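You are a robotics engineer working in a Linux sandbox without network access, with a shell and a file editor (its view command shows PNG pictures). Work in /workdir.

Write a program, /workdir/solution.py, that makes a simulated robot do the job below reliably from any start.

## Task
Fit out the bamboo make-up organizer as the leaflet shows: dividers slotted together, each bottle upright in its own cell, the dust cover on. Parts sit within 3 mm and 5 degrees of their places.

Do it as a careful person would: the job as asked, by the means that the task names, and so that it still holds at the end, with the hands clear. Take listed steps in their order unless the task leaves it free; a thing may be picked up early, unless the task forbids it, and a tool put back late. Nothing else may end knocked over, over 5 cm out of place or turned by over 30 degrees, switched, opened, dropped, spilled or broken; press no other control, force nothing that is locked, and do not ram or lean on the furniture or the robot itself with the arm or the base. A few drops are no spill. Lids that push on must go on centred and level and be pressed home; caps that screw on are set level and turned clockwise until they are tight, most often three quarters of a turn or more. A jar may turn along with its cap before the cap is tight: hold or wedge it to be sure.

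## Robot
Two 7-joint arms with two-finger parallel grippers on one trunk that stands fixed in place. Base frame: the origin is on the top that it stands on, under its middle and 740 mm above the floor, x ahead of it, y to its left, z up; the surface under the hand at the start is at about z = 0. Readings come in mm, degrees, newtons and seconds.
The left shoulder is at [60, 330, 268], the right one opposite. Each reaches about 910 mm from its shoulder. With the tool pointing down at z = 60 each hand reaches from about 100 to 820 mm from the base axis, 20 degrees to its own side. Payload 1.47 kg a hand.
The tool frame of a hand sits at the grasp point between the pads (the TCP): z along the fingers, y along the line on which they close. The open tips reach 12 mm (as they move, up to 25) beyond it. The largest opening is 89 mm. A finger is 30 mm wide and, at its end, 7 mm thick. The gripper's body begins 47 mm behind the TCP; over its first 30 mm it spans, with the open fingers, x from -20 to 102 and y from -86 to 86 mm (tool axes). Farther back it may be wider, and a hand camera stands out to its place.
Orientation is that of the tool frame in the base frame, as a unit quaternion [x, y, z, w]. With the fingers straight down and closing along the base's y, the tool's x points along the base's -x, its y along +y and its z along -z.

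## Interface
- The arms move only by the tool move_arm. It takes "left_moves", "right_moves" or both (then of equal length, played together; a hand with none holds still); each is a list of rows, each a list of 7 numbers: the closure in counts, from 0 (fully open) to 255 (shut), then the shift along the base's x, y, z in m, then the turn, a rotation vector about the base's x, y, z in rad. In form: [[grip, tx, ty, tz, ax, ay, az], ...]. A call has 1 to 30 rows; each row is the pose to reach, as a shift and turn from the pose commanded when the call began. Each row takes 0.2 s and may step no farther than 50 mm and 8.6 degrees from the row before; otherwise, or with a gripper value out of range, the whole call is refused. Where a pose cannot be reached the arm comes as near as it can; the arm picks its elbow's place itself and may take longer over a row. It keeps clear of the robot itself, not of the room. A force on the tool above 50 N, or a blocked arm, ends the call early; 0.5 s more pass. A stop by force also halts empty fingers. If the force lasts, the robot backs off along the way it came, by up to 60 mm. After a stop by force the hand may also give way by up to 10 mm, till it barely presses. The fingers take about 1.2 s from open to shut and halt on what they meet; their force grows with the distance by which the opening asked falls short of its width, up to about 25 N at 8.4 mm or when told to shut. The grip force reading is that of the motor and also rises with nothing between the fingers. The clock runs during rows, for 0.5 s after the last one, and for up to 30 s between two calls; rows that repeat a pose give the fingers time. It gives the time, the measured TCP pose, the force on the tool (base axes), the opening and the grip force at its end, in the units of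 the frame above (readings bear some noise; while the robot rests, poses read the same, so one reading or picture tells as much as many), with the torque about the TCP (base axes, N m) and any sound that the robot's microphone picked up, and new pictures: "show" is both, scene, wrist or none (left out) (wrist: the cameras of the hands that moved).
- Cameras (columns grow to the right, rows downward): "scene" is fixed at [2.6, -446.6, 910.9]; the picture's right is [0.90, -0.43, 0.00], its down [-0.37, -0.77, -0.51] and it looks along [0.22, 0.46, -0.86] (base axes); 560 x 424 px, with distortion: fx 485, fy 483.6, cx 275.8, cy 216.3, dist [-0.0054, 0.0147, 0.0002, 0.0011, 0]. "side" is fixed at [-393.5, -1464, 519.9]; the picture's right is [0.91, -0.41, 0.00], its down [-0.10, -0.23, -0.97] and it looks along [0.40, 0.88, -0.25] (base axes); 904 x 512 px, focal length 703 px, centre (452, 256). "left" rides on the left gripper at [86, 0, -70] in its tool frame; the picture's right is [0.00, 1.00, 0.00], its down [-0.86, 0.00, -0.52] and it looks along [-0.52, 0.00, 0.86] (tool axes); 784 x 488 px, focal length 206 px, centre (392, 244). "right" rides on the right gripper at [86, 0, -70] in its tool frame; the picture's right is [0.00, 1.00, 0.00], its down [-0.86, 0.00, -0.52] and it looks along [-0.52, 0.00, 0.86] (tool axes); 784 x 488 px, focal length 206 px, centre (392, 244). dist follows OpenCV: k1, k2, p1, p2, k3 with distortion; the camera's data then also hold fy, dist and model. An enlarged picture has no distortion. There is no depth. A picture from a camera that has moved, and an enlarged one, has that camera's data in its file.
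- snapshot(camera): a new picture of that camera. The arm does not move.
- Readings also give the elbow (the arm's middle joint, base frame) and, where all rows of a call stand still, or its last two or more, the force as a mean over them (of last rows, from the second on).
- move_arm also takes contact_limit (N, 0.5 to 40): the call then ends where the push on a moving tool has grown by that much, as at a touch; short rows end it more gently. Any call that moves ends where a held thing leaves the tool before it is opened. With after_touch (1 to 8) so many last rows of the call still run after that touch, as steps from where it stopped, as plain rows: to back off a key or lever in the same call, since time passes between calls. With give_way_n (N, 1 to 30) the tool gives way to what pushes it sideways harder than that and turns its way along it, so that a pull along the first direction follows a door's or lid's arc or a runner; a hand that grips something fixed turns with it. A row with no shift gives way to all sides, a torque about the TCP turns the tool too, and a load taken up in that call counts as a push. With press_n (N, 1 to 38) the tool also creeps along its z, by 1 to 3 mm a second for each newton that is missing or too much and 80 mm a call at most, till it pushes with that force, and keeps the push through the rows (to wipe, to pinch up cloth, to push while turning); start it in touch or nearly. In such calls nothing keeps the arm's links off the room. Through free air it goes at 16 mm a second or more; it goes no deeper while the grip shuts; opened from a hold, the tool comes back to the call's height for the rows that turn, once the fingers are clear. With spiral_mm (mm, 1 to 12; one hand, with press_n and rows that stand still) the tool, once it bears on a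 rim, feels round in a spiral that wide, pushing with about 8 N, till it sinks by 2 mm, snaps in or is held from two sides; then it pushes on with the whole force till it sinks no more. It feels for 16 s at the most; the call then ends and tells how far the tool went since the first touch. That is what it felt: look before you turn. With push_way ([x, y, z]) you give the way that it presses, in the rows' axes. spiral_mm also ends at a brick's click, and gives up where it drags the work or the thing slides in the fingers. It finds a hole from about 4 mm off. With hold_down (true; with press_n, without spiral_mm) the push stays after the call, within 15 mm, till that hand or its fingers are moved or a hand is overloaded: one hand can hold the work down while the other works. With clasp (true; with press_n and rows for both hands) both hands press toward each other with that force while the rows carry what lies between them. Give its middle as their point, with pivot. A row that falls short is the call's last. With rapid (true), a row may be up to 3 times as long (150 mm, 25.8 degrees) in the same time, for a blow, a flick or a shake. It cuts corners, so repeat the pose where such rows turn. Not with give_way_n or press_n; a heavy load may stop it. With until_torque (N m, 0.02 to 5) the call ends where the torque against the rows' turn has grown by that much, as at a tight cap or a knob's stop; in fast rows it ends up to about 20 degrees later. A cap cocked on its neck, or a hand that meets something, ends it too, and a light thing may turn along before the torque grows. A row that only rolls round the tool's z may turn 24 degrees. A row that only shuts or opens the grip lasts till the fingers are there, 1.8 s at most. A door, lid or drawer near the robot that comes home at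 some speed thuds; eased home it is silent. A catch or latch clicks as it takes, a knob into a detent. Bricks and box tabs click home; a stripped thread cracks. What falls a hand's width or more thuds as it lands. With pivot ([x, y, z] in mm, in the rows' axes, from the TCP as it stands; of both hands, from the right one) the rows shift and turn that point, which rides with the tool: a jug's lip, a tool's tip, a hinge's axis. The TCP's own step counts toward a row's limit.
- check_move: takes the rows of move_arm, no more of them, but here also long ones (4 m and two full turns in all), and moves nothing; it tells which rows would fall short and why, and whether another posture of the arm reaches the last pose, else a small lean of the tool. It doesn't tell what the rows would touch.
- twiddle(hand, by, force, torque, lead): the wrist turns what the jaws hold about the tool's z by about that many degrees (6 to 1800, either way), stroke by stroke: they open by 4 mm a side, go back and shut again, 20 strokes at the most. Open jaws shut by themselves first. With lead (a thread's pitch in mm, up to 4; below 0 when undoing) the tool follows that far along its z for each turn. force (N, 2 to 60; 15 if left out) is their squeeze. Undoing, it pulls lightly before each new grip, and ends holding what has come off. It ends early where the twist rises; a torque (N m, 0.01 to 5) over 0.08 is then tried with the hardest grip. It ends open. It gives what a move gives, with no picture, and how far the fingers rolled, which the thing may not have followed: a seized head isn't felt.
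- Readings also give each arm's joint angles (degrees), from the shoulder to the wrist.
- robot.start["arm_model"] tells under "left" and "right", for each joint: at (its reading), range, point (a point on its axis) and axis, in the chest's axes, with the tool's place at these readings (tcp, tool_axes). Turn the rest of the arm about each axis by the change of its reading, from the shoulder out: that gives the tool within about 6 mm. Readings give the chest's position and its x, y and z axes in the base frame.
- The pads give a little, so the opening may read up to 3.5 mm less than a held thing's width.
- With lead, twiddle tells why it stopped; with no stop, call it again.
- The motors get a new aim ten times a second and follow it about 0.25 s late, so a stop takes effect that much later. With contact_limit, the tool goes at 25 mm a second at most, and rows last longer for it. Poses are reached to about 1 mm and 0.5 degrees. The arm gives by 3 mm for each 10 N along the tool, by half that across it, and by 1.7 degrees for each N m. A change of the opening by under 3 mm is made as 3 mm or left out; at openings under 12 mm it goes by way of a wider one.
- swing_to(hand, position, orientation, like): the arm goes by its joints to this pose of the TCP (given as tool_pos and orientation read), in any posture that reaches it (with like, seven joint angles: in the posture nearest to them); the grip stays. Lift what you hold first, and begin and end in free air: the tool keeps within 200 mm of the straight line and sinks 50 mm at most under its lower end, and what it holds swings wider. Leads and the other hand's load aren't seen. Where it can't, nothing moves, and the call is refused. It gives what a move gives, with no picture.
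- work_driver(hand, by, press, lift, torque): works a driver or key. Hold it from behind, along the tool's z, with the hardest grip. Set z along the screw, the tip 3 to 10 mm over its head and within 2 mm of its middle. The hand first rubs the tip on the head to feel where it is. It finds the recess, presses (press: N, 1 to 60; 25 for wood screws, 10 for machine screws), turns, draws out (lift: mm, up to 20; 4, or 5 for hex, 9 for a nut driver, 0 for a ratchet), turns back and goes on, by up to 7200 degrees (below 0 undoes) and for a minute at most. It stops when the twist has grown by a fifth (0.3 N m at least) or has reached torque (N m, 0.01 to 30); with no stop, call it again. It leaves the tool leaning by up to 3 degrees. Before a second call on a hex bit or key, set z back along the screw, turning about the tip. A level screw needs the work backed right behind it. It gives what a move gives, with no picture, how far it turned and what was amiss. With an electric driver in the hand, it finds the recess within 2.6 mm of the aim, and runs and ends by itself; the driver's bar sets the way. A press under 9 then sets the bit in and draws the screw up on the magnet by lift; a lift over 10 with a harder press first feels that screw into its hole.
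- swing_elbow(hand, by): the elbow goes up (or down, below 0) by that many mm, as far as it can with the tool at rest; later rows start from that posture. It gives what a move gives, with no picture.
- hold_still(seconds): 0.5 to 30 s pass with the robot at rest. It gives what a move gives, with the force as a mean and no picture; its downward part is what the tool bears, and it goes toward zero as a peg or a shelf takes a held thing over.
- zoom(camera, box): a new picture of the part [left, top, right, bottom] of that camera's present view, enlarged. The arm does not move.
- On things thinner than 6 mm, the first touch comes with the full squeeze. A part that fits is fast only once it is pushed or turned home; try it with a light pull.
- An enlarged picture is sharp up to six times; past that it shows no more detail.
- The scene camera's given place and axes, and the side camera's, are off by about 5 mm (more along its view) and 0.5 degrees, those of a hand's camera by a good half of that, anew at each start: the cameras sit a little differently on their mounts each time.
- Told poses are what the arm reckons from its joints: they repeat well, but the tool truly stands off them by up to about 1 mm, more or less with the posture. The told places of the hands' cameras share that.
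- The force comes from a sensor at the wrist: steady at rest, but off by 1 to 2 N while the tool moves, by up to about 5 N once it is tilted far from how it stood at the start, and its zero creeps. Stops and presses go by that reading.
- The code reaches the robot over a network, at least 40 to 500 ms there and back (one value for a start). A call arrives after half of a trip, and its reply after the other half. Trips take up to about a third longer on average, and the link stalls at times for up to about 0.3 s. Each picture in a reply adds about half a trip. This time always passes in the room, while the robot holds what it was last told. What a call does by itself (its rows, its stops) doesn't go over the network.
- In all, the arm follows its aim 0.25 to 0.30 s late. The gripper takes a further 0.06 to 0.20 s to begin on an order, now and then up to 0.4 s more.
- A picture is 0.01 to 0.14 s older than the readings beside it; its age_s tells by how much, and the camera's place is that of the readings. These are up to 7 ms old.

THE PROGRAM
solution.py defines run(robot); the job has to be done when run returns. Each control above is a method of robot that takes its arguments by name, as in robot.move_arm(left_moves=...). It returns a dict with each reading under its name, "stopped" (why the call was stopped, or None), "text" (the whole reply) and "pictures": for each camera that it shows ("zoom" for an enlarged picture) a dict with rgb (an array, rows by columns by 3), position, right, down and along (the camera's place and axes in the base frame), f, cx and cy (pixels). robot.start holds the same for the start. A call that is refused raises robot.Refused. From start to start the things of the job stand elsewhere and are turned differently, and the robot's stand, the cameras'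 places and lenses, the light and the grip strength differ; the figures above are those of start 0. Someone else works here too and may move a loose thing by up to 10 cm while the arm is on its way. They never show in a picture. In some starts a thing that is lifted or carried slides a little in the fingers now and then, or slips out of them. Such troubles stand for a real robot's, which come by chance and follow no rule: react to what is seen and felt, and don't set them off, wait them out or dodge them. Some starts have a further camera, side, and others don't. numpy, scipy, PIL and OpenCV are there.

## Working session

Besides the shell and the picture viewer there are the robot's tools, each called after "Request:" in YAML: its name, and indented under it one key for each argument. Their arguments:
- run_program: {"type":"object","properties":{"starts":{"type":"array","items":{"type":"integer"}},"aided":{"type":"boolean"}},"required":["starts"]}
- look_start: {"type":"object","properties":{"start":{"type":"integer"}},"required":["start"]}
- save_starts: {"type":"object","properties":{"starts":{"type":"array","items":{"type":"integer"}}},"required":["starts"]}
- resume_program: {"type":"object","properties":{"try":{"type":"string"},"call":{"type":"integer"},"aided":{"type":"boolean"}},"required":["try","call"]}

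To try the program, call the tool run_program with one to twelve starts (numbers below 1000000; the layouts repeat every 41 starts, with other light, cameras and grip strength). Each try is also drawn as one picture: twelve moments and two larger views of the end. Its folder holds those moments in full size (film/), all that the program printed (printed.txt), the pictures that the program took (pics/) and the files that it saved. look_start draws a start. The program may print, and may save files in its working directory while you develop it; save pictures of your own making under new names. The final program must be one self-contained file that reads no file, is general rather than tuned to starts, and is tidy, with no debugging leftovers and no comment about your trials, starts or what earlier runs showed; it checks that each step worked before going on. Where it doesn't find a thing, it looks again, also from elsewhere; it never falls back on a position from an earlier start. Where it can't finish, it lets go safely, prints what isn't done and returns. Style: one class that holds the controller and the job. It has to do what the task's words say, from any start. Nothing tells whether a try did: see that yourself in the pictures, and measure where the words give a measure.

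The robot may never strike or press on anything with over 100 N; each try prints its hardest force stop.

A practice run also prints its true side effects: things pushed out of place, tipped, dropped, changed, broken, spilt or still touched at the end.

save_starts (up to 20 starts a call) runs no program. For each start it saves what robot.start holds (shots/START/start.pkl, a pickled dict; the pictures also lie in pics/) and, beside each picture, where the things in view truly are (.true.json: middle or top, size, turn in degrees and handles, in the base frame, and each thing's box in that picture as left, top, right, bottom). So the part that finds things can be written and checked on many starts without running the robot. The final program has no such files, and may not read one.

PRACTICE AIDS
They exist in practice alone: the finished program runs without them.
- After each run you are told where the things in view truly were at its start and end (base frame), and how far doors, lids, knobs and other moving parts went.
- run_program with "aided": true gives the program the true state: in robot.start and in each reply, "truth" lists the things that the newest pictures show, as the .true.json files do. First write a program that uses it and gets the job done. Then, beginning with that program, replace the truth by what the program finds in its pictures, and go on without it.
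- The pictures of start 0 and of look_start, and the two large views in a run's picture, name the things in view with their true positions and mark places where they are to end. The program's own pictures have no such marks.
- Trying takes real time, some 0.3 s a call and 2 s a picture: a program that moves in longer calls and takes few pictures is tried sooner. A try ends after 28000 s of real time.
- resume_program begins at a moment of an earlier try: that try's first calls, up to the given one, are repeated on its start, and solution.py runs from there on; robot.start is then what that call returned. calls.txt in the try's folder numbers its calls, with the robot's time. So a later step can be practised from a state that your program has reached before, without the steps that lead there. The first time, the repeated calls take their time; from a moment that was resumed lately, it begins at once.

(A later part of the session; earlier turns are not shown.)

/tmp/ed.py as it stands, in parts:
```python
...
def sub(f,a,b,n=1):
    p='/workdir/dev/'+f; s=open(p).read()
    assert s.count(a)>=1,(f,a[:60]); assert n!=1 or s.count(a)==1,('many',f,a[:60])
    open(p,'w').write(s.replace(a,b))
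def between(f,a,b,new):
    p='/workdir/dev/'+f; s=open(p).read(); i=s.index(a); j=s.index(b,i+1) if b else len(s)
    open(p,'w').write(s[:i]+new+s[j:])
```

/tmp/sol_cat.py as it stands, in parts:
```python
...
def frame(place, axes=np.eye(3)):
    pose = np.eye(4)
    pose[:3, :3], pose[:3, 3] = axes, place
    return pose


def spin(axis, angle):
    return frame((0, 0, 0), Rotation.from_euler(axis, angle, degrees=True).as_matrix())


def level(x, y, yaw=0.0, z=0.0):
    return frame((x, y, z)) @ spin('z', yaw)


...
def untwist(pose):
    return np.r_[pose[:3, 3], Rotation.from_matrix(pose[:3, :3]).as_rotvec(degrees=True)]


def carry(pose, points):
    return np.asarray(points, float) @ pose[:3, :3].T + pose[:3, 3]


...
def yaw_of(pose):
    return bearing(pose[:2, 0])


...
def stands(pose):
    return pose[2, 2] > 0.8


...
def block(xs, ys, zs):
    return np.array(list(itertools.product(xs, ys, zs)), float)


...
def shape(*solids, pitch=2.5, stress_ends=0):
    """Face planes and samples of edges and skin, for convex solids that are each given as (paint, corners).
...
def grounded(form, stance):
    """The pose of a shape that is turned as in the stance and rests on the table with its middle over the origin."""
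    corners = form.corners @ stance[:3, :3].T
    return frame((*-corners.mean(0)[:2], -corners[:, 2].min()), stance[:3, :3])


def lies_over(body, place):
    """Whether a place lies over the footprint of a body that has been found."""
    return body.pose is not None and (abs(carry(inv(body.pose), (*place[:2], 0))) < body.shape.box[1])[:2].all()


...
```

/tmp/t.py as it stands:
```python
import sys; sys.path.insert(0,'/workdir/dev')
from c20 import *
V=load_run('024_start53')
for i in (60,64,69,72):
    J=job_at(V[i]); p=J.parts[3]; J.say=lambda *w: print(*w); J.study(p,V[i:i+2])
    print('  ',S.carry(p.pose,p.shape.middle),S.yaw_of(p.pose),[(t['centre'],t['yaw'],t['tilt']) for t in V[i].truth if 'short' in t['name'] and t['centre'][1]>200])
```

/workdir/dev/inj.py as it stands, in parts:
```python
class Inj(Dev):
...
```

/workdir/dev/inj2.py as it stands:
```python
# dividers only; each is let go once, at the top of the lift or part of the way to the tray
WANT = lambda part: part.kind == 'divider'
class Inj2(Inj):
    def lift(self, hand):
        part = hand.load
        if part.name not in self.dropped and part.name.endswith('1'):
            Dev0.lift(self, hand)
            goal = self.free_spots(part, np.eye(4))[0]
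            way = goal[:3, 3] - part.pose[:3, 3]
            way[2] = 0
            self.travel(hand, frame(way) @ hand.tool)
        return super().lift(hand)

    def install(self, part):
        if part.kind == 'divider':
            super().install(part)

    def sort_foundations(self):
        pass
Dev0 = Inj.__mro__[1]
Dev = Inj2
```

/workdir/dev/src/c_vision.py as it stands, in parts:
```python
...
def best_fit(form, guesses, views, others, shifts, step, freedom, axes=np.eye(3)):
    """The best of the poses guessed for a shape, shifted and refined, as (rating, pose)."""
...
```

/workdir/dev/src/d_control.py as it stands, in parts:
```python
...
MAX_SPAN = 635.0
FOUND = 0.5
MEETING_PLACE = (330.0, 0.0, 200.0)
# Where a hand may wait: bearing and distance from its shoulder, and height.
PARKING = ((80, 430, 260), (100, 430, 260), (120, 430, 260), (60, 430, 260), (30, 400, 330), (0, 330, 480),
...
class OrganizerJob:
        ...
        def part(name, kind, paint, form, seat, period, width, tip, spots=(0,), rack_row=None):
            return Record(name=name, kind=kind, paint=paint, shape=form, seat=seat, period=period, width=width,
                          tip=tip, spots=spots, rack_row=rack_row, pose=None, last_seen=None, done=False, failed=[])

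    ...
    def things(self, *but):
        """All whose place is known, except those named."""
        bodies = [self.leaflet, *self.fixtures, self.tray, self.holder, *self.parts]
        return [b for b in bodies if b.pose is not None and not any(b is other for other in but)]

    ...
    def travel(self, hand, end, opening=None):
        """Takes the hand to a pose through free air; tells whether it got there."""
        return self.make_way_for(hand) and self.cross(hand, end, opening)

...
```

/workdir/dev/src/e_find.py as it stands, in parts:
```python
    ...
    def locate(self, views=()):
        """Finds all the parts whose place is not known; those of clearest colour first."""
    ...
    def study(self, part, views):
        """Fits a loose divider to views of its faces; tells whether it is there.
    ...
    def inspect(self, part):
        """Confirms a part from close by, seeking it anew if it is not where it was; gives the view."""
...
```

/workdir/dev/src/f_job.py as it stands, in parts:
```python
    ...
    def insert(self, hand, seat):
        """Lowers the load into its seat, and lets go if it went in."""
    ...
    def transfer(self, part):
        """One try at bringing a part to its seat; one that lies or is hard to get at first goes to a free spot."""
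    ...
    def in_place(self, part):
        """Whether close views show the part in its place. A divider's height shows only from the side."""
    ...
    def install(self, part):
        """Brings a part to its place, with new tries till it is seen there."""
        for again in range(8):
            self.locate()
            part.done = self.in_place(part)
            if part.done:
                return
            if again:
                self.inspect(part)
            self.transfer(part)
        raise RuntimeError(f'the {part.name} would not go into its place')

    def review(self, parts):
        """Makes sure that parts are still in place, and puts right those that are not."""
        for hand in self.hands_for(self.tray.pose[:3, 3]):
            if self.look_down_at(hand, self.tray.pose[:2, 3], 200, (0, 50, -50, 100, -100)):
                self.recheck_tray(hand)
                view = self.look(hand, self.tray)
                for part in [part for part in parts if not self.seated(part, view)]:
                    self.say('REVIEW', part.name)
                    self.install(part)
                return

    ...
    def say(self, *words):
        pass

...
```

```bash
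cd /workdir/dev; cat > /tmp/e.py <<'EOF'
import sys; sys.path.insert(0,'/workdir/dev')
from ed import *
D,E,F,C,B='src/d_control.py','src/e_find.py','src/f_job.py','src/c_vision.py','src/b_things.py'
between(E,'    def study(','    def inspect(','''    def study(self, part, views):
        """Fits a loose divider to views of its faces; tells whether it is there.

        It may stand or lie, askew or not, which its outline shows; its notches then show which way round it is.
        """
        middle, others = frame(part.shape.middle), self.things(part)
        start = level(*carry(part.pose, part.shape.middle)[:2], yaw_of(part.pose))
        axes, heights = start[:3, :3], range(0, 40 if lies_over(self.tray, start[:3, 3]) else 20, 3)
        guesses = [start @ grounded(part.shape, spin('ZYX', turn))
                   for turn in block(range(-6, 7, 3), range(-12, 13, 4), (0, 65, 90, 115))]
        shifts = block(range(-12, 13, 4), range(-18, 19, 3), heights) @ axes.T
        _, pose = best_fit(part.shape, guesses, views, others, shifts, 3, (4, 4, 4, 3, 4, 4), axes)
        flips = [np.eye(4)] + [spin(axis, 180) for axis in ('z' if stands(pose) else 'xyz')]
        shifts = block(range(-18, 19), (-1, 0, 1), (-1, 0, 1)) @ pose[:3, :3].T
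        found = [best_fit(part.shape, [pose @ middle @ flip @ inv(middle)], views, others, shifts, 1,
                          (2, 2, 2, 3, 2, 2), axes) for flip in flips]
        score, part.pose = max(found, key=first_of)
        self.say('study', np.array([f[0] for f in found]), untwist(inv(start) @ part.pose @ middle))
        return score > FOUND

''')
EOF
python3 /tmp/e.py; cd ..; time python3 /tmp/t.py; python3 dev/build.py dev/inj.py dev/inj2.py
```

```text
study [0.73 0.64] [ 4.12 -0.   23.73 -0.05  0.03  0.35]
   [235.07 321.65  23.73] -82.20414116807754 [([235.0, 321.0, 23.0], -82.0, 0)]
study [0.74 0.65] [ 0.95 -4.87 24.   -0.2  -0.03 -3.56]
   [230.76 320.63  24.  ] -78.06671636460685 [([231.0, 320.0, 23.0], -78.0, 0)]
study [0.74 0.65] [-0.15 -0.08 23.28 -0.07  0.29 -0.23]
   [229.97 320.78  23.28] -77.97716098258115 [([230.0, 320.0, 23.0], -78.0, 0)]
study [0.76 0.65] [ 6.34 10.18 23.88  0.3  -0.07 -4.61]
   [230.06 321.05  23.88] -77.79300701779212 [([230.0, 321.0, 23.0], -78.0, 0)]
1879 lines
real	0m26.702s
user	0m27.030s
sys	0m0.243s
```

Request:
run_program:
  starts: [0,42,45,46,52,60]
  aided: true

```text
start 0: the program ran to its end; ended at 769 s after 529 calls; force stops 0; side effects: none; picture: runs/025_start0/film.png
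truly, at the start (base frame, mm): bamboo organizer middle [439.0, 53.0, 19.0], turned 101.0 degrees; long brown divider middle [134.0, 176.0, 23.0], turned -81.0 degrees; short cream divider middle [213.0, 189.0, 23.0], turned -81.0 degrees; long brown divider middle [174.0, 182.0, 23.0], turned -81.0 degrees; short cream divider middle [253.0, 195.0, 23.0], turned -81.0 degrees; brown foundation bottle middle [173.0, -283.0, 37.0], turned 122.0 degrees; beige foundation bottle middle [439.0, -215.0, 37.0], turned 117.0 degrees; cream foundation bottle middle [377.0, -198.0, 37.0], turned -18.0 degrees; purple nail lacquer bottle middle [193.0, -25.0, 35.0], turned -23.0 degrees; red nail lacquer bottle middle [358.0, -398.0, 35.0], turned -121.0 degrees; pink nail lacquer bottle middle [531.0, -105.0, 35.0], turned 45.0 degrees; green serum bottle middle [275.0, 43.0, 39.0], turned -53.0 degrees; orange serum bottle middle [342.0, -87.0, 39.0], turned 173.0 degrees; blue serum bottle middle [285.0, -257.0, 39.0], turned -107.0 degrees; clear dust cover middle [527.0, 297.0, 55.0], turned 59.0 degrees; divider holder middle [193.0, 186.0, 9.0], turned -81.0 degrees
truly, at the end (base frame, mm): bamboo organizer middle [439.0, 53.0, 19.0], turned 101.0 degrees; long brown divider middle [436.0, 67.0, 23.0], turned 11.0 degrees; short cream divider middle [413.0, 48.0, 23.0], turned 101.0 degrees; long brown divider middle [445.0, 23.0, 23.0], turned -169.0 degrees; short cream divider middle [465.0, 58.0, 23.0], turned 101.0 degrees; brown foundation bottle middle [173.0, -283.0, 37.0], turned 122.0 degrees; beige foundation bottle middle [439.0, -215.0, 37.0], turned 117.0 degrees; cream foundation bottle middle [377.0, -198.0, 37.0], turned -18.0 degrees; purple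 nail lacquer bottle middle [193.0, -25.0, 35.0], turned -23.0 degrees; red nail lacquer bottle middle [358.0, -398.0, 35.0], turned -121.0 degrees; pink nail lacquer bottle middle [531.0, -105.0, 35.0], turned 45.0 degrees; green serum bottle middle [275.0, 43.0, 39.0], turned -53.0 degrees; orange serum bottle middle [342.0, -87.0, 39.0], turned 173.0 degrees; blue serum bottle middle [285.0, -257.0, 39.0], turned -107.0 degrees; clear dust cover middle [527.0, 297.0, 55.0], turned 59.0 degrees

END done 4 events 0 worst 450.8 mm 61 deg; bad: 10 cpu 111 MB 422

start 42: the program ran to its end; ended at 879 s after 583 calls; force stops 0; side effects: none; picture: runs/025_start42/film.png
truly, at the start (base frame, mm): bamboo organizer middle [223.0, 43.0, 19.0], turned -93.0 degrees; long brown divider middle [207.0, 240.0, 23.0], turned -95.0 degrees; short cream divider middle [286.0, 232.0, 23.0], turned -95.0 degrees; long brown divider middle [247.0, 236.0, 23.0], turned -95.0 degrees; short cream divider middle [326.0, 229.0, 23.0], turned -95.0 degrees; brown foundation bottle middle [380.0, -375.0, 37.0], turned -112.0 degrees; beige foundation bottle middle [186.0, -188.0, 37.0], turned 136.0 degrees; cream foundation bottle middle [512.0, -252.0, 37.0], turned 28.0 degrees; purple nail lacquer bottle middle [291.0, -297.0, 35.0], turned -98.0 degrees; red nail lacquer bottle middle [484.0, -40.0, 35.0], turned 89.0 degrees; pink nail lacquer bottle middle [325.0, -180.0, 35.0], turned 92.0 degrees; green serum bottle middle [341.0, -108.0, 39.0], turned 73.0 degrees; orange serum bottle middle [399.0, -8.0, 39.0], turned -95.0 degrees; blue serum bottle middle [396.0, -213.0, 39.0], turned 77.0 degrees; clear dust cover middle [573.0, 305.0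, 55.0], turned 77.0 degrees; organizer leaflet middle [691.0, -103.0, 133.0], turned -87.0 degrees
truly, at the end (base frame, mm): bamboo organizer middle [224.0, 43.0, 19.0], turned -94.0 degrees; long brown divider middle [223.0, 29.0, 23.0], turned -4.0 degrees; short cream divider middle [250.0, 41.0, 23.0], turned -94.0 degrees; long brown divider middle [226.0, 73.0, 23.0], turned 176.0 degrees; short cream divider middle [197.0, 45.0, 23.0], turned -94.0 degrees; brown foundation bottle middle [380.0, -375.0, 37.0], turned -112.0 degrees; beige foundation bottle middle [186.0, -188.0, 37.0], turned 136.0 degrees; cream foundation bottle middle [512.0, -252.0, 37.0], turned 28.0 degrees; purple nail lacquer bottle middle [291.0, -297.0, 35.0], turned -98.0 degrees; red nail lacquer bottle middle [484.0, -40.0, 35.0], turned 89.0 degrees; pink nail lacquer bottle middle [325.0, -180.0, 35.0], turned 92.0 degrees; green serum bottle middle [341.0, -108.0, 39.0], turned 73.0 degrees; orange serum bottle middle [399.0, -8.0, 39.0], turned -95.0 degrees; blue serum bottle middle [396.0, -213.0, 39.0], turned 77.0 degrees; clear dust cover middle [573.0, 305.0, 55.0], turned 77.0 degrees

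END done 4 events 0 worst 484.5 mm 58 deg; bad: 10 cpu 118 MB 413

start 45: the program ran to its end; ended at 491 s after 271 calls; force stops 0; side effects: none; picture: runs/025_start45/film.png
truly, at the start (base frame, mm): bamboo organizer middle [334.0, 34.0, 19.0], turned -177.0 degrees; long brown divider middle [228.0, 268.0, 23.0], turned -106.0 degrees; short cream divider middle [305.0, 246.0, 23.0], turned -106.0 degrees; long brown divider middle [266.0, 257.0, 23.0], turned -106.0 degrees; short cream divider middle [343.0, 235.0, 23.0], turned -106.0 degrees; brown foundation bottle middle [157.0, -375.0, 37.0], turned -127.0 degrees; beige foundation bottle middle [207.0, -6.0, 37.0], turned 2.0 degrees; cream foundation bottle middle [551.0, -219.0, 37.0], turned -44.0 degrees; purple nail lacquer bottle middle [237.0, -103.0, 35.0], turned 93.0 degrees; red nail lacquer bottle middle [331.0, -275.0, 35.0], turned -9.0 degrees; pink nail lacquer bottle middle [474.0, -210.0, 35.0], turned -132.0 degrees; green serum bottle middle [489.0, 1.0, 39.0], turned 76.0 degrees; orange serum bottle middle [222.0, -209.0, 39.0], turned -23.0 degrees; blue serum bottle middle [407.0, -197.0, 39.0], turned -150.0 degrees; clear dust cover middle [507.0, 365.0, 55.0], turned -175.0 degrees; organizer leaflet middle [692.0, -159.0, 133.0], turned -88.0 degrees
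truly, at the end (base frame, mm): bamboo organizer middle [334.0, 34.0, 19.0], turned -177.0 degrees; long brown divider middle [226.0, 269.0, 23.0], turned -107.0 degrees; short cream divider middle [335.0, 7.0, 23.0], turned -177.0 degrees; long brown divider middle [248.0, 289.0, 23.0], turned -109.0 degrees; short cream divider middle [333.0, 60.0, 23.0], turned -177.0 degrees; brown foundation bottle middle [157.0, -375.0, 37.0], turned -127.0 degrees; beige foundation bottle middle [207.0, -6.0, 37.0], turned 2.0 degrees; cream foundation bottle middle [551.0, -219.0, 37.0], turned -44.0 degrees; purple nail lacquer bottle middle [237.0, -103.0, 35.0], turned 93.0 degrees; red nail lacquer bottle middle [331.0, -275.0, 35.0], turned -9.0 degrees; pink nail lacquer bottle middle [474.0, -210.0, 35.0], turned -132.0 degrees; green serum bottle middle [489.0, 1.0, 39.0], turned 76.0 degrees; orange serum bottle middle [222.0, -209.0, 39.0], turned -23.0 degrees; blue serum bottle middle [407.0, -197.0, 39.0], turned -150.0 degrees; clear dust cover middle [507.0, 365.0, 55.0], turned -175.0 degrees
[ 213|c100|v23] FAILED no way was found to bring the long divider 1 to its place
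[ 228|c102|v23] FAILED no way was found to bring the long divider 2 to its place
END done 2 events 2 worst 425.4 mm 90 deg; bad: 12 cpu 106 MB 408

start 46: the program ran to its end; ended at 752 s after 456 calls; force stops 0; side effects: none; picture: runs/025_start46/film.png
truly, at the start (base frame, mm): bamboo organizer middle [471.0, -99.0, 19.0], turned -6.0 degrees; long brown divider middle [214.0, 131.0, 23.0], turned -127.0 degrees; short cream divider middle [278.0, 82.0, 23.0], turned -127.0 degrees; long brown divider middle [246.0, 107.0, 23.0], turned -127.0 degrees; short cream divider middle [310.0, 58.0, 23.0], turned -127.0 degrees; brown foundation bottle middle [119.0, -214.0, 37.0], turned -113.0 degrees; beige foundation bottle middle [392.0, -253.0, 37.0], turned -84.0 degrees; cream foundation bottle middle [511.0, -313.0, 37.0], turned -25.0 degrees; purple nail lacquer bottle middle [279.0, -47.0, 35.0], turned 43.0 degrees; red nail lacquer bottle middle [283.0, -221.0, 35.0], turned 161.0 degrees; pink nail lacquer bottle middle [315.0, -352.0, 35.0], turned 166.0 degrees; green serum bottle middle [135.0, -445.0, 39.0], turned -62.0 degrees; orange serum bottle middle [150.0, -46.0, 39.0], turned -39.0 degrees; blue serum bottle middle [431.0, -357.0, 39.0], turned -153.0 degrees; clear dust cover middle [566.0, 190.0, 55.0], turned 173.0 degrees; organizer leaflet middle [677.0, -270.0, 133.0], turned -90.0 degrees
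truly, at the end (base frame, mm): bamboo organizer middle [471.0, -100.0, 19.0], turned -6.0 degrees; long brown divider middle [486.0, -102.0, 23.0], turned -96.0 degrees; short cream divider middle [475.0, -74.0, 23.0], turned -6.0 degrees; long brown divider middle [441.0, -97.0, 23.0], turned -96.0 degrees; short cream divider middle [469.0, -126.0, 23.0], turned -6.0 degrees; brown foundation bottle middle [119.0, -214.0, 37.0], turned -113.0 degrees; beige foundation bottle middle [392.0, -253.0, 37.0], turned -84.0 degrees; cream foundation bottle middle [511.0, -313.0, 37.0], turned -25.0 degrees; purple nail lacquer bottle middle [279.0, -47.0, 35.0], turned 43.0 degrees; red nail lacquer bottle middle [283.0, -221.0, 35.0], turned 161.0 degrees; pink nail lacquer bottle middle [315.0, -352.0, 35.0], turned 166.0 degrees; green serum bottle middle [135.0, -445.0, 39.0], turned -62.0 degrees; orange serum bottle middle [150.0, -46.0, 39.0], turned -39.0 degrees; blue serum bottle middle [431.0, -357.0, 39.0], turned -153.0 degrees; clear dust cover middle [566.0, 190.0, 55.0], turned 173.0 degrees

END done 4 events 0 worst 548.6 mm 78 deg; bad: 10 cpu 96 MB 398

start 52: the program ran to its end; ended at 711 s after 480 calls; force stops 0; side effects: none; picture: runs/025_start52/film.png
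truly, at the start (base frame, mm): bamboo organizer middle [226.0, -46.0, 19.0], turned -160.0 degrees; long brown divider middle [245.0, 183.0, 23.0], turned -70.0 degrees; short cream divider middle [321.0, 210.0, 23.0], turned -70.0 degrees; long brown divider middle [283.0, 196.0, 23.0], turned -70.0 degrees; short cream divider middle [358.0, 223.0, 23.0], turned -70.0 degrees; brown foundation bottle middle [51.0, -221.0, 37.0], turned -9.0 degrees; beige foundation bottle middle [379.0, -212.0, 37.0], turned -160.0 degrees; cream foundation bottle middle [286.0, -224.0, 37.0], turned -113.0 degrees; purple nail lacquer bottle middle [236.0, -415.0, 35.0], turned 24.0 degrees; red nail lacquer bottle middle [425.0, -29.0, 35.0], turned -81.0 degrees; pink nail lacquer bottle middle [223.0, -265.0, 35.0], turned -129.0 degrees; green serum bottle middle [377.0, -311.0, 39.0], turned -165.0 degrees; orange serum bottle middle [186.0, -334.0, 39.0], turned 98.0 degrees; blue serum bottle middle [142.0, -404.0, 39.0], turned 148.0 degrees; clear dust cover middle [539.0, 226.0, 55.0], turned -63.0 degrees; divider holder middle [302.0, 203.0, 9.0], turned -70.0 degrees
truly, at the end (base frame, mm): bamboo organizer middle [226.0, -47.0, 19.0], turned -159.0 degrees; long brown divider middle [212.0, -52.0, 23.0], turned -69.0 degrees; short cream divider middle [235.0, -71.0, 23.0], turned -159.0 degrees; long brown divider middle [254.0, -36.0, 23.0], turned 111.0 degrees; short cream divider middle [216.0, -22.0, 23.0], turned -159.0 degrees; brown foundation bottle middle [51.0, -221.0, 37.0], turned -9.0 degrees; beige foundation bottle middle [379.0, -212.0, 37.0], turned -160.0 degrees; cream foundation bottle middle [286.0, -224.0, 37.0], turned -113.0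 degrees; purple nail lacquer bottle middle [236.0, -415.0, 35.0], turned 24.0 degrees; red nail lacquer bottle middle [425.0, -29.0, 35.0], turned -81.0 degrees; pink nail lacquer bottle middle [223.0, -265.0, 35.0], turned -129.0 degrees; green serum bottle middle [377.0, -311.0, 39.0], turned -165.0 degrees; orange serum bottle middle [186.0, -334.0, 39.0], turned 98.0 degrees; blue serum bottle middle [142.0, -404.0, 39.0], turned 148.0 degrees; clear dust cover middle [539.0, 226.0, 55.0], turned -63.0 degrees

END done 4 events 0 worst 415.4 mm 84 deg; bad: 10 cpu 106 MB 421

start 60: the program ran to its end; ended at 926 s after 584 calls; force stops 0; side effects: none; picture: runs/025_start60/film.png
truly, at the start (base frame, mm): bamboo organizer middle [371.0, 41.0, 19.0], turned -84.0 degrees; long brown divider middle [197.0, 237.0, 23.0], turned -98.0 degrees; short cream divider middle [276.0, 225.0, 23.0], turned -98.0 degrees; long brown divider middle [237.0, 231.0, 23.0], turned -98.0 degrees; short cream divider middle [316.0, 220.0, 23.0], turned -98.0 degrees; brown foundation bottle middle [281.0, -344.0, 37.0], turned 8.0 degrees; beige foundation bottle middle [492.0, -173.0, 37.0], turned 88.0 degrees; cream foundation bottle middle [337.0, -355.0, 37.0], turned -101.0 degrees; purple nail lacquer bottle middle [338.0, -430.0, 35.0], turned -153.0 degrees; red nail lacquer bottle middle [267.0, -225.0, 35.0], turned -7.0 degrees; pink nail lacquer bottle middle [470.0, -103.0, 35.0], turned -177.0 degrees; green serum bottle middle [274.0, -119.0, 39.0], turned 42.0 degrees; orange serum bottle middle [78.0, -215.0, 39.0], turned -30.0 degrees; blue serum bottle middle [396.0, -128.0, 39.0], turned -18.0 degrees; clear dust cover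 middle [568.0, 306.0, 55.0], turned 35.0 degrees; divider holder middle [257.0, 228.0, 9.0], turned -98.0 degrees
truly, at the end (base frame, mm): bamboo organizer middle [371.0, 41.0, 19.0], turned -85.0 degrees; long brown divider middle [373.0, 26.0, 23.0], turned 5.0 degrees; short cream divider middle [398.0, 44.0, 23.0], turned -85.0 degrees; long brown divider middle [368.0, 71.0, 23.0], turned -175.0 degrees; short cream divider middle [345.0, 39.0, 23.0], turned -85.0 degrees; brown foundation bottle middle [281.0, -344.0, 37.0], turned 8.0 degrees; beige foundation bottle middle [492.0, -173.0, 37.0], turned 88.0 degrees; cream foundation bottle middle [337.0, -355.0, 37.0], turned -101.0 degrees; purple nail lacquer bottle middle [338.0, -430.0, 35.0], turned -153.0 degrees; red nail lacquer bottle middle [267.0, -225.0, 35.0], turned -7.0 degrees; pink nail lacquer bottle middle [470.0, -103.0, 35.0], turned -177.0 degrees; green serum bottle middle [274.0, -119.0, 39.0], turned 42.0 degrees; orange serum bottle middle [78.0, -215.0, 39.0], turned -30.0 degrees; blue serum bottle middle [396.0, -128.0, 39.0], turned -18.0 degrees; clear dust cover middle [568.0, 306.0, 55.0], turned 35.0 degrees
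[ 796|c492|v86] FAILED the short divider 1 would not go into its place
END done 3 events 1 worst 491.1 mm 88 deg; bad: 10 cpu 147 MB 412
```

```bash
cd /workdir; for s in 0 42 45 46 52 60; do echo "== $s"; grep -h "landed\|true study\|HANDOVER\|NOT \|PUT BACK\|FAILED\|SHORT\|EASE\|LOSE" runs/025_start$s/log.txt | grep -v "LOSE.*\(99\.\|100\.\)" | sed 's/^\[ *[0-9]*|c[0-9]*|/[/; s/from \[.*\] -*[0-9]* \[(/(/; s/divider //; s/\.0//g' | cut -c1-140; done | cut -c1-135 | head -110
```

```text
== 0
[v21] landed long 1 ([134, 176, 23], -81, 0, [8, 38]), ([319, 422, 3], -85, 90, [0, 5])]
[v23]   true study [-0.15  1.17 -0.15] yaw 02 tilt 90 89.40
[v26] HANDOVER 5.10 300 [-0.5 -0.8 -0.3] [-0.5  0.5  0. ]
[v28]   true study [-01 -0.74 -0.42] yaw 0.23 tilt 0 04
[v41] landed long 2 ([134, 176, 23], -81, 0, [8, 38]), ([444, 23, 23], -169, 0, [8, 38])]
[v43]   true study [ 06 -0.66 -0.9 ] yaw -0.21 tilt 0 0.35
[v56] landed short 1 ([213, 189, 23], -81, 0, [8, 38]), ([321, 380, 3], -61, 90, [0, 5])]
[v58]   true study [06 0.78 09] yaw -01 tilt 90 94.63
[v61] HANDOVER 5.70 300 [ 0.6 -1.1 -0.4] [-1.   0.3  0.9]
[v63]   true study [-08  0.11 -0.41] yaw 0.25 tilt 0 03
[v76] landed short 2 ([213, 187, 23], -81, 0, [8, 38]), ([465, 58, 23], 101, 0, [8, 38])]
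[v78]   true study [ 0.74  0.53 -0.69] yaw -0.13 tilt 0 0.41
== 42
[v21] landed long 1 ([207, 240, 23], -95, 0, [8, 38]), ([280, 459, 15], -95, 0, [0, 30])]
[v23]   true study [-0.34 -0.22 -0.84] yaw -0.14 tilt 0 08
[v36] landed long 2 ([199, 247, 21], -71, 90, [18, 23]), ([225, 74, 23], 176, 0, [8, 38])]
[v38]   true study [-0.85 -0.56 -02] yaw -0.17 tilt 90 90.66
[v41] HANDOVER 4.80 300 [0.4 0.1 0.3] [ 0.1 -0.1  1.1]
[v43]   true study [-0.21 -0.1  -0.5 ] yaw 0.15 tilt 0 0.19
[v56] landed short 1 ([286, 232, 23], -95, 0, [8, 38]), ([224, 441, 3], -96, 90, [0, 5])]
[v58]   true study [ 09  0.66 -0.25] yaw -0.44 tilt 90 90.24
[v61] PUT BACK short 1
[v63]   true study [-0.3   0.5  -0.27] yaw 0.15 tilt 90 90.29
[v66] HANDOVER 4.80 300 [ 0.8 -0.8  0.5] [0.1 0.8 1.3]
[v68]   true study [-06 -0.63 -0.53] yaw -0.21 tilt 0 09
[v81] landed short 2 ([286, 233, 23], -95, 0, [8, 38]), ([197, 45, 23], -93, 0, [8, 38])]
[v83]   true study [ 0.52  0.73 -1.37] yaw -0.19 tilt 0 09
== 45
[v21] landed long 1 ([228, 268, 23], -106, 0, [8, 38]), ([250, 288, 23], -109, 0, [8, 38])]
[v23]   true study [-1.26  0.19 -0.98] yaw -0.32 tilt 0 0.24
[v23] FAILED no way was found to bring the long 1 to its place
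[v23] FAILED no way was found to bring the long 2 to its place
[v27] landed short 1 ([304, 246, 23], -107, 0, [8, 38]), ([541, 160, 15], -107, 0, [0, 30])]
[v29]   true study [ 0.56 -0.23 -1.11] yaw 09 tilt 0 0.10
[v42] landed short 2 ([303, 246, 23], -107, 0, [8, 38]), ([333, 60, 23], -177, 0, [8, 38])]
[v44]   true study [ 0.48 -0.44 -0.75] yaw -0.37 tilt 0 0.14
== 46
[v21] landed long 1 ([214, 131, 23], -127, 0, [8, 38]), ([246, 108, 23], -127, 0, [8, 38])]
[v23]   true study [ 0.17 -0.23 -0.3 ] yaw 0.41 tilt 0 0.29
[v36] landed long 2 ([217, 135, 28], -129, 10, [3, 53]), ([441, -97, 23], -96, 0, [8, 38])]
[v38]   true study [-0.33  0.21 -0.27] yaw -03 tilt 10 9.85
[v51] landed short 1 ([278, 82, 23], -127, 0, [8, 38]), ([340, 281, 15], -128, 0, [0, 30])]
[v53]   true study [ 0.24 -0.85 -0.28] yaw -0.37 tilt 0 2.80
[v66] landed short 2 ([278, 82, 23], -127, 0, [8, 38]), ([468, -126, 23], -6, 0, [8, 38])]
[v68]   true study [ 0.13 -0.32 -0.76] yaw 0.40 tilt 0 09
== 52
[v21] landed long 1 ([246, 183, 23], -70, 0, [8, 38]), ([258, 418, 15], -70, 0, [0, 30])]
[v23]   true study [-15  1.37 -1.2 ] yaw 0.42 tilt 0 0.26
[v36] landed long 2 ([252, 179, 28], -76, 8, [2, 53]), ([254, -35, 23], 111, 0, [8, 38])]
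[v38]   true study [-0.48  1.15 -0.46] yaw 0.28 tilt 8 7.89
[v51] landed short 1 ([323, 211, 23], -70, 0, [8, 38]), ([257, 418, 15], -71, 0, [0, 30])]
[v53]   true study [ 0.83 -1.21 -0.52] yaw 02 tilt 0 0.21
[v66] landed short 2 ([305, 203, 21], -71, 90, [18, 23]), ([216, -23, 23], -159, 0, [8, 38])]
[v68]   true study [ 0.7  -1.58 -0.5 ] yaw 0.38 tilt 90 907
[v71] HANDOVER 5.10 300 [ 0.1 -1.2 -0.5] [-0.3  1.1  1.7]
[v73]   true study [ 0.27 -0.66 -0.67] yaw 00 tilt 0 0.12
== 60
[v21] landed long 1 ([197, 237, 23], -98, 0, [8, 38]), ([340, 440, 15], -98, 0, [0, 30])]
[v24]   true study [-01  0.54 -0.61] yaw 0.37 tilt 0 04
[v31] EASE left 3.9 31.1:-1.3,-0,2 30.6:-2.2,-0.6,4 4:-0.2,-0.4,2.1 4:-0.8,-1.2,5.2 4:-1,-1.3,5.3 4:1.2,2,2.4 4:-0.7,0,5.8 4:-0.9,-0.2,
[v37] landed long 2 ([198, 237, 23], -98, 0, [8, 38]), ([368, 72, 23], -175, 0, [8, 38])]
[v39]   true study [-0.38 -0.22 -1.14] yaw -03 tilt 0 0.35
[v52] landed short 1 ([276, 226, 23], -98, 0, [8, 38]), ([322, 446, 3], -100, 90, [0, 5])]
[v54]   true study [-0.37  0.24 -0.5 ] yaw -0.33 tilt 90 86.36
[v56] NOT PICKED short 1
[v58]   true study [-0.2  -0.16 -0.48] yaw 0.55 tilt 90 85.48
[v60] NOT PICKED short 1
[v62]   true study [ 0.34 -0.25 -0.67] yaw 08 tilt 90 890
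[v64] NOT PICKED short 1
[v66]   true study [-01 -0.4  -0.85] yaw 0.46 tilt 90 87.40
[v68] NOT PICKED short 1
[v70]   true study [ 0.36  0.25 -0.47] yaw -09 tilt 90 84.18
[v72] NOT PICKED short 1
[v74]   true study [ 06  0.1  -0.77] yaw 02 tilt 90 89.74
[v77] HANDOVER 4.80 29.90 [ 0.3 -0.3  0.6] [0.1 1.  0.3]
[v79]   true study [-0.33 -0.16 -0.24] yaw -0.37 tilt 0 06
[v86] FAILED the short 1 would not go into its place
[v90] landed short 2 ([276, 226, 23], -98, 0, [8, 38]), ([345, 39, 23], -85, 0, [8, 38])]
[v92]   true study [-0.55 -0.29 -1.31] yaw 0.33 tilt 0 0.18
```

```bash
cd /workdir/dev; cat > /tmp/e.py <<'EOF'
import sys; sys.path.insert(0,'/workdir/dev')
from ed import *
D,E,F,C,B='src/d_control.py','src/e_find.py','src/f_job.py','src/c_vision.py','src/b_things.py'
sub(E,"(0, 65, 90, 115))]","(0, 70, 90, 110))]")
sub(E,"(4, 4, 4, 3, 4, 4)","(4, 4, 4, 0, 4, 4)")
sub(E,"(2, 2, 2, 3, 2, 2)","(2, 2, 2, 0, 2, 2)")
between(F,"        for again in range(8):","    def review(",'''        for tries in range(MAX_TRIES + 1):
            self.locate()
            part.done = self.in_place(part)
            if part.done:
                return
            if tries == MAX_TRIES:
                raise RuntimeError(f'the {part.name} would not go into its place')
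            if tries:
                self.inspect(part)
            self.transfer(part)

''')
sub(D,"FOUND = 0.5\n","FOUND = 0.5\nMAX_TRIES = 10\n")
EOF
python3 /tmp/e.py; cd ..; cat > dev/inj3.py <<'EOF'
# a few bottles are let go once, somewhere over the tray
import random
WANT = lambda part: part.name in ('beige foundation', 'red lacquer', 'orange serum')
class Inj3(Inj):
    def lift(self, hand):
        part = hand.load
        if part.name not in self.dropped and WANT(part):
            Dev0.lift(self, hand)
            rnd = random.Random(int(self.tray.pose[0, 3]) + len(part.name))
            goal = carry(self.tray.pose, (rnd.uniform(-45, 45), rnd.uniform(-55, 55), 0))
            self.travel(hand, frame((goal - part.pose[:3, 3]) * (1, 1, 0)) @ hand.tool)
        return super().lift(hand)

    def install(self, part):
        if part.kind != 'cover' and (part.kind == 'divider' or WANT(part) or part.paint in ('cream', 'pink')):
            super().install(part)
Dev0 = Inj.__mro__[1]
Dev = Inj3
EOF
python3 dev/build.py dev/inj.py dev/inj3.py
```

```text
1878 lines
```

Request:
run_program:
  starts: [0,42,45,46]
  aided: true

```text
start 0: the program ran to its end; ended at 1198 s after 811 calls; force stops 0; side effects: none; picture: runs/026_start0/film.png
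truly, at the start (base frame, mm): bamboo organizer middle [439.0, 53.0, 19.0], turned 101.0 degrees; long brown divider middle [134.0, 176.0, 23.0], turned -81.0 degrees; short cream divider middle [213.0, 189.0, 23.0], turned -81.0 degrees; long brown divider middle [174.0, 182.0, 23.0], turned -81.0 degrees; short cream divider middle [253.0, 195.0, 23.0], turned -81.0 degrees; brown foundation bottle middle [173.0, -283.0, 37.0], turned 122.0 degrees; beige foundation bottle middle [439.0, -215.0, 37.0], turned 117.0 degrees; cream foundation bottle middle [377.0, -198.0, 37.0], turned -18.0 degrees; purple nail lacquer bottle middle [193.0, -25.0, 35.0], turned -23.0 degrees; red nail lacquer bottle middle [358.0, -398.0, 35.0], turned -121.0 degrees; pink nail lacquer bottle middle [531.0, -105.0, 35.0], turned 45.0 degrees; green serum bottle middle [275.0, 43.0, 39.0], turned -53.0 degrees; orange serum bottle middle [342.0, -87.0, 39.0], turned 173.0 degrees; blue serum bottle middle [285.0, -257.0, 39.0], turned -107.0 degrees; clear dust cover middle [527.0, 297.0, 55.0], turned 59.0 degrees; divider holder middle [193.0, 186.0, 9.0], turned -81.0 degrees
truly, at the end (base frame, mm): bamboo organizer middle [440.0, 53.0, 19.0], turned 101.0 degrees; long brown divider middle [437.0, 68.0, 23.0], turned 11.0 degrees; short cream divider middle [413.0, 49.0, 23.0], turned 101.0 degrees; long brown divider middle [445.0, 23.0, 23.0], turned -169.0 degrees; short cream divider middle [466.0, 58.0, 23.0], turned 101.0 degrees; brown foundation bottle middle [173.0, -283.0, 37.0], turned 122.0 degrees; beige foundation bottle middle [443.0, 95.0, 52.0], turned 101.0 degrees; cream foundation bottle middle [501.0, 15.0, 45.0], turned -80.0 degrees; purple nail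 lacquer bottle middle [193.0, -25.0, 35.0], turned -23.0 degrees; red nail lacquer bottle middle [400.0, 8.0, 73.0], turned -126.0 degrees; pink nail lacquer bottle middle [493.0, 55.0, 43.0], turned 101.0 degrees; green serum bottle middle [275.0, 43.0, 39.0], turned -53.0 degrees; orange serum bottle middle [428.0, 44.0, 46.0], turned -107.0 degrees; blue serum bottle middle [285.0, -257.0, 39.0], turned -107.0 degrees; clear dust cover middle [527.0, 297.0, 55.0], turned 59.0 degrees
[ 197|c101|v23] SHORT right stopped in row 6 (left hand): the arm was blocked (arm near th
[ 584|c421|v73] FAILED no way was found to bring the beige foundation to its place
[ 698|c508|v90] SHORT left stopped in row 9 (left hand): the force on the tool changed by 
[ 728|c529|v93] SHORT right stopped in row 9 (right hand): the force on the tool changed b
[ 759|c553|v97] SHORT left stopped in row 9 (left hand): the force on the tool changed by 
[ 791|c577|v101] SHORT right stopped in row 8 (right hand): the force on the tool changed 
END done 6 events 13 worst 411.8 mm 79 deg; bad: 8 cpu 176 MB 415

start 42: the program ran to its end; ended at 2523 s after 2061 calls; force stops 0; side effects: none; picture: runs/026_start42/film.png
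truly, at the start (base frame, mm): bamboo organizer middle [223.0, 43.0, 19.0], turned -93.0 degrees; long brown divider middle [207.0, 240.0, 23.0], turned -95.0 degrees; short cream divider middle [286.0, 232.0, 23.0], turned -95.0 degrees; long brown divider middle [247.0, 236.0, 23.0], turned -95.0 degrees; short cream divider middle [326.0, 229.0, 23.0], turned -95.0 degrees; brown foundation bottle middle [380.0, -375.0, 37.0], turned -112.0 degrees; beige foundation bottle middle [186.0, -188.0, 37.0], turned 136.0 degrees; cream foundation bottle middle [512.0, -252.0, 37.0], turned 28.0 degrees; purple nail lacquer bottle middle [291.0, -297.0, 35.0], turned -98.0 degrees; red nail lacquer bottle middle [484.0, -40.0, 35.0], turned 89.0 degrees; pink nail lacquer bottle middle [325.0, -180.0, 35.0], turned 92.0 degrees; green serum bottle middle [341.0, -108.0, 39.0], turned 73.0 degrees; orange serum bottle middle [399.0, -8.0, 39.0], turned -95.0 degrees; blue serum bottle middle [396.0, -213.0, 39.0], turned 77.0 degrees; clear dust cover middle [573.0, 305.0, 55.0], turned 77.0 degrees; organizer leaflet middle [691.0, -103.0, 133.0], turned -87.0 degrees
truly, at the end (base frame, mm): bamboo organizer middle [224.0, 43.0, 19.0], turned -93.0 degrees; long brown divider middle [223.0, 29.0, 23.0], turned -3.0 degrees; short cream divider middle [250.0, 41.0, 23.0], turned -94.0 degrees; long brown divider middle [226.0, 74.0, 23.0], turned -3.0 degrees; short cream divider middle [197.0, 45.0, 23.0], turned -93.0 degrees; brown foundation bottle middle [380.0, -375.0, 37.0], turned -112.0 degrees; beige foundation bottle middle [213.0, 47.0, 53.0], turned 87.0 degrees; cream foundation bottle middle [174.0, 96.0, 45.0], turned 86.0 degrees; purple nail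 lacquer bottle middle [291.0, -297.0, 35.0], turned -98.0 degrees; red nail lacquer bottle middle [443.0, 119.0, 35.0], turned 137.0 degrees; pink nail lacquer bottle middle [200.0, -140.0, 35.0], turned 135.0 degrees; green serum bottle middle [341.0, -108.0, 39.0], turned 73.0 degrees; orange serum bottle middle [484.0, -124.0, 39.0], turned -112.0 degrees; blue serum bottle middle [396.0, -213.0, 39.0], turned 77.0 degrees; clear dust cover middle [573.0, 305.0, 55.0], turned 77.0 degrees
[ 902|c633|v109] FAILED the beige foundation would not go into its place
[1380|c1008|v148] FAILED the pink lacquer would not go into its place
[1474|c1074|v156] SHORT left None [ -0.58   0.62 129.9    0.02  -0.2    0.09] 48.00 [0.5 0
[1503|c1099|v162] SHORT left stopped in row 7 (left hand): the force on the tool changed b
[1511|c1108|v165] SHORT left stopped in row 7 (left hand): the force on the tool changed b
[1520|c1117|v168] SHORT left stopped in row 7 (left hand): the force on the tool changed b
END done 5 events 29 worst 475.0 mm 51 deg; bad: 9 cpu 186 MB 418

start 45: the program ran to its end; ended at 1873 s after 1052 calls; force stops 0; side effects: none; picture: runs/026_start45/film.png
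truly, at the start (base frame, mm): bamboo organizer middle [334.0, 34.0, 19.0], turned -177.0 degrees; long brown divider middle [228.0, 268.0, 23.0], turned -106.0 degrees; short cream divider middle [305.0, 246.0, 23.0], turned -106.0 degrees; long brown divider middle [266.0, 257.0, 23.0], turned -106.0 degrees; short cream divider middle [343.0, 235.0, 23.0], turned -106.0 degrees; brown foundation bottle middle [157.0, -375.0, 37.0], turned -127.0 degrees; beige foundation bottle middle [207.0, -6.0, 37.0], turned 2.0 degrees; cream foundation bottle middle [551.0, -219.0, 37.0], turned -44.0 degrees; purple nail lacquer bottle middle [237.0, -103.0, 35.0], turned 93.0 degrees; red nail lacquer bottle middle [331.0, -275.0, 35.0], turned -9.0 degrees; pink nail lacquer bottle middle [474.0, -210.0, 35.0], turned -132.0 degrees; green serum bottle middle [489.0, 1.0, 39.0], turned 76.0 degrees; orange serum bottle middle [222.0, -209.0, 39.0], turned -23.0 degrees; blue serum bottle middle [407.0, -197.0, 39.0], turned -150.0 degrees; clear dust cover middle [507.0, 365.0, 55.0], turned -175.0 degrees; organizer leaflet middle [692.0, -159.0, 133.0], turned -88.0 degrees
truly, at the end (base frame, mm): bamboo organizer middle [334.0, 34.0, 19.0], turned -177.0 degrees; long brown divider middle [319.0, 33.0, 23.0], turned -87.0 degrees; short cream divider middle [336.0, 8.0, 23.0], turned -177.0 degrees; long brown divider middle [365.0, 36.0, 23.0], turned -87.0 degrees; short cream divider middle [333.0, 60.0, 23.0], turned -177.0 degrees; brown foundation bottle middle [157.0, -375.0, 37.0], turned -127.0 degrees; beige foundation bottle middle [304.0, -34.0, 54.0], turned 3.0 degrees; cream foundation bottle middle [381.0, 90.0, 45.0], turned 3.0 degrees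; purple nail lacquer bottle middle [237.0, -103.0, 35.0], turned 93.0 degrees; red nail lacquer bottle middle [276.0, 84.0, 41.0], turned 3.0 degrees; pink nail lacquer bottle middle [340.0, 87.0, 43.0], turned -177.0 degrees; green serum bottle middle [489.0, 1.0, 39.0], turned 76.0 degrees; orange serum bottle middle [358.0, 51.0, 58.0], turned -47.0 degrees; blue serum bottle middle [407.0, -197.0, 39.0], turned -150.0 degrees; clear dust cover middle [507.0, 365.0, 55.0], turned -175.0 degrees
[ 982|c596|v108] SHORT right stopped in row 20 (right hand): the force on the tool changed
[1138|c659|v119] FAILED the beige foundation would not go into its place
[1645|c963|v177] FAILED the red lacquer would not go into its place
[1857|c1049|v196] FAILED the orange serum was not found
END done 6 events 4 worst 425.4 mm 90 deg; bad: 8 cpu 288 MB 430

start 46: the program ran to its end; ended at 1950 s after 1208 calls; force stops 0; side effects: none; picture: runs/026_start46/film.png
truly, at the start (base frame, mm): bamboo organizer middle [471.0, -99.0, 19.0], turned -6.0 degrees; long brown divider middle [214.0, 131.0, 23.0], turned -127.0 degrees; short cream divider middle [278.0, 82.0, 23.0], turned -127.0 degrees; long brown divider middle [246.0, 107.0, 23.0], turned -127.0 degrees; short cream divider middle [310.0, 58.0, 23.0], turned -127.0 degrees; brown foundation bottle middle [119.0, -214.0, 37.0], turned -113.0 degrees; beige foundation bottle middle [392.0, -253.0, 37.0], turned -84.0 degrees; cream foundation bottle middle [511.0, -313.0, 37.0], turned -25.0 degrees; purple nail lacquer bottle middle [279.0, -47.0, 35.0], turned 43.0 degrees; red nail lacquer bottle middle [283.0, -221.0, 35.0], turned 161.0 degrees; pink nail lacquer bottle middle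 [315.0, -352.0, 35.0], turned 166.0 degrees; green serum bottle middle [135.0, -445.0, 39.0], turned -62.0 degrees; orange serum bottle middle [150.0, -46.0, 39.0], turned -39.0 degrees; blue serum bottle middle [431.0, -357.0, 39.0], turned -153.0 degrees; clear dust cover middle [566.0, 190.0, 55.0], turned 173.0 degrees; organizer leaflet middle [677.0, -270.0, 133.0], turned -90.0 degrees
truly, at the end (base frame, mm): bamboo organizer middle [471.0, -99.0, 19.0], turned -6.0 degrees; long brown divider middle [486.0, -101.0, 23.0], turned -96.0 degrees; short cream divider middle [474.0, -73.0, 23.0], turned -6.0 degrees; long brown divider middle [441.0, -96.0, 23.0], turned -96.0 degrees; short cream divider middle [468.0, -126.0, 23.0], turned -6.0 degrees; brown foundation bottle middle [119.0, -214.0, 37.0], turned -113.0 degrees; beige foundation bottle middle [477.0, -95.0, 56.0], turned -102.0 degrees; cream foundation bottle middle [410.0, -145.0, 47.0], turned -6.0 degrees; purple nail lacquer bottle middle [279.0, -47.0, 35.0], turned 43.0 degrees; red nail lacquer bottle middle [301.0, -321.0, 35.0], turned -178.0 degrees; pink nail lacquer bottle middle [459.0, -154.0, 44.0], turned 172.0 degrees; green serum bottle middle [135.0, -445.0, 39.0], turned -62.0 degrees; orange serum bottle middle [436.0, -141.0, 71.0], turned -20.0 degrees; blue serum bottle middle [431.0, -357.0, 39.0], turned -153.0 degrees; clear dust cover middle [566.0, 190.0, 55.0], turned 173.0 degrees
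[ 785|c460|v87] FAILED the beige foundation was not found
[ 983|c583|v112] SHORT left stopped in row 13 (left hand): the force on the tool changed b
[1105|c660|v125] SHORT right stopped in row 7 (right hand): the force on the tool changed 
[1114|c669|v128] SHORT right stopped in row 7 (right hand): the force on the tool changed 
[1124|c678|v131] SHORT right stopped in row 7 (right hand): the force on the tool changed 
[1181|c721|v138] SHORT right stopped in row 7 (right hand): the force on the tool changed 
END done 6 events 24 worst 549.4 mm 84 deg; bad: 10 cpu 244 MB 397
```

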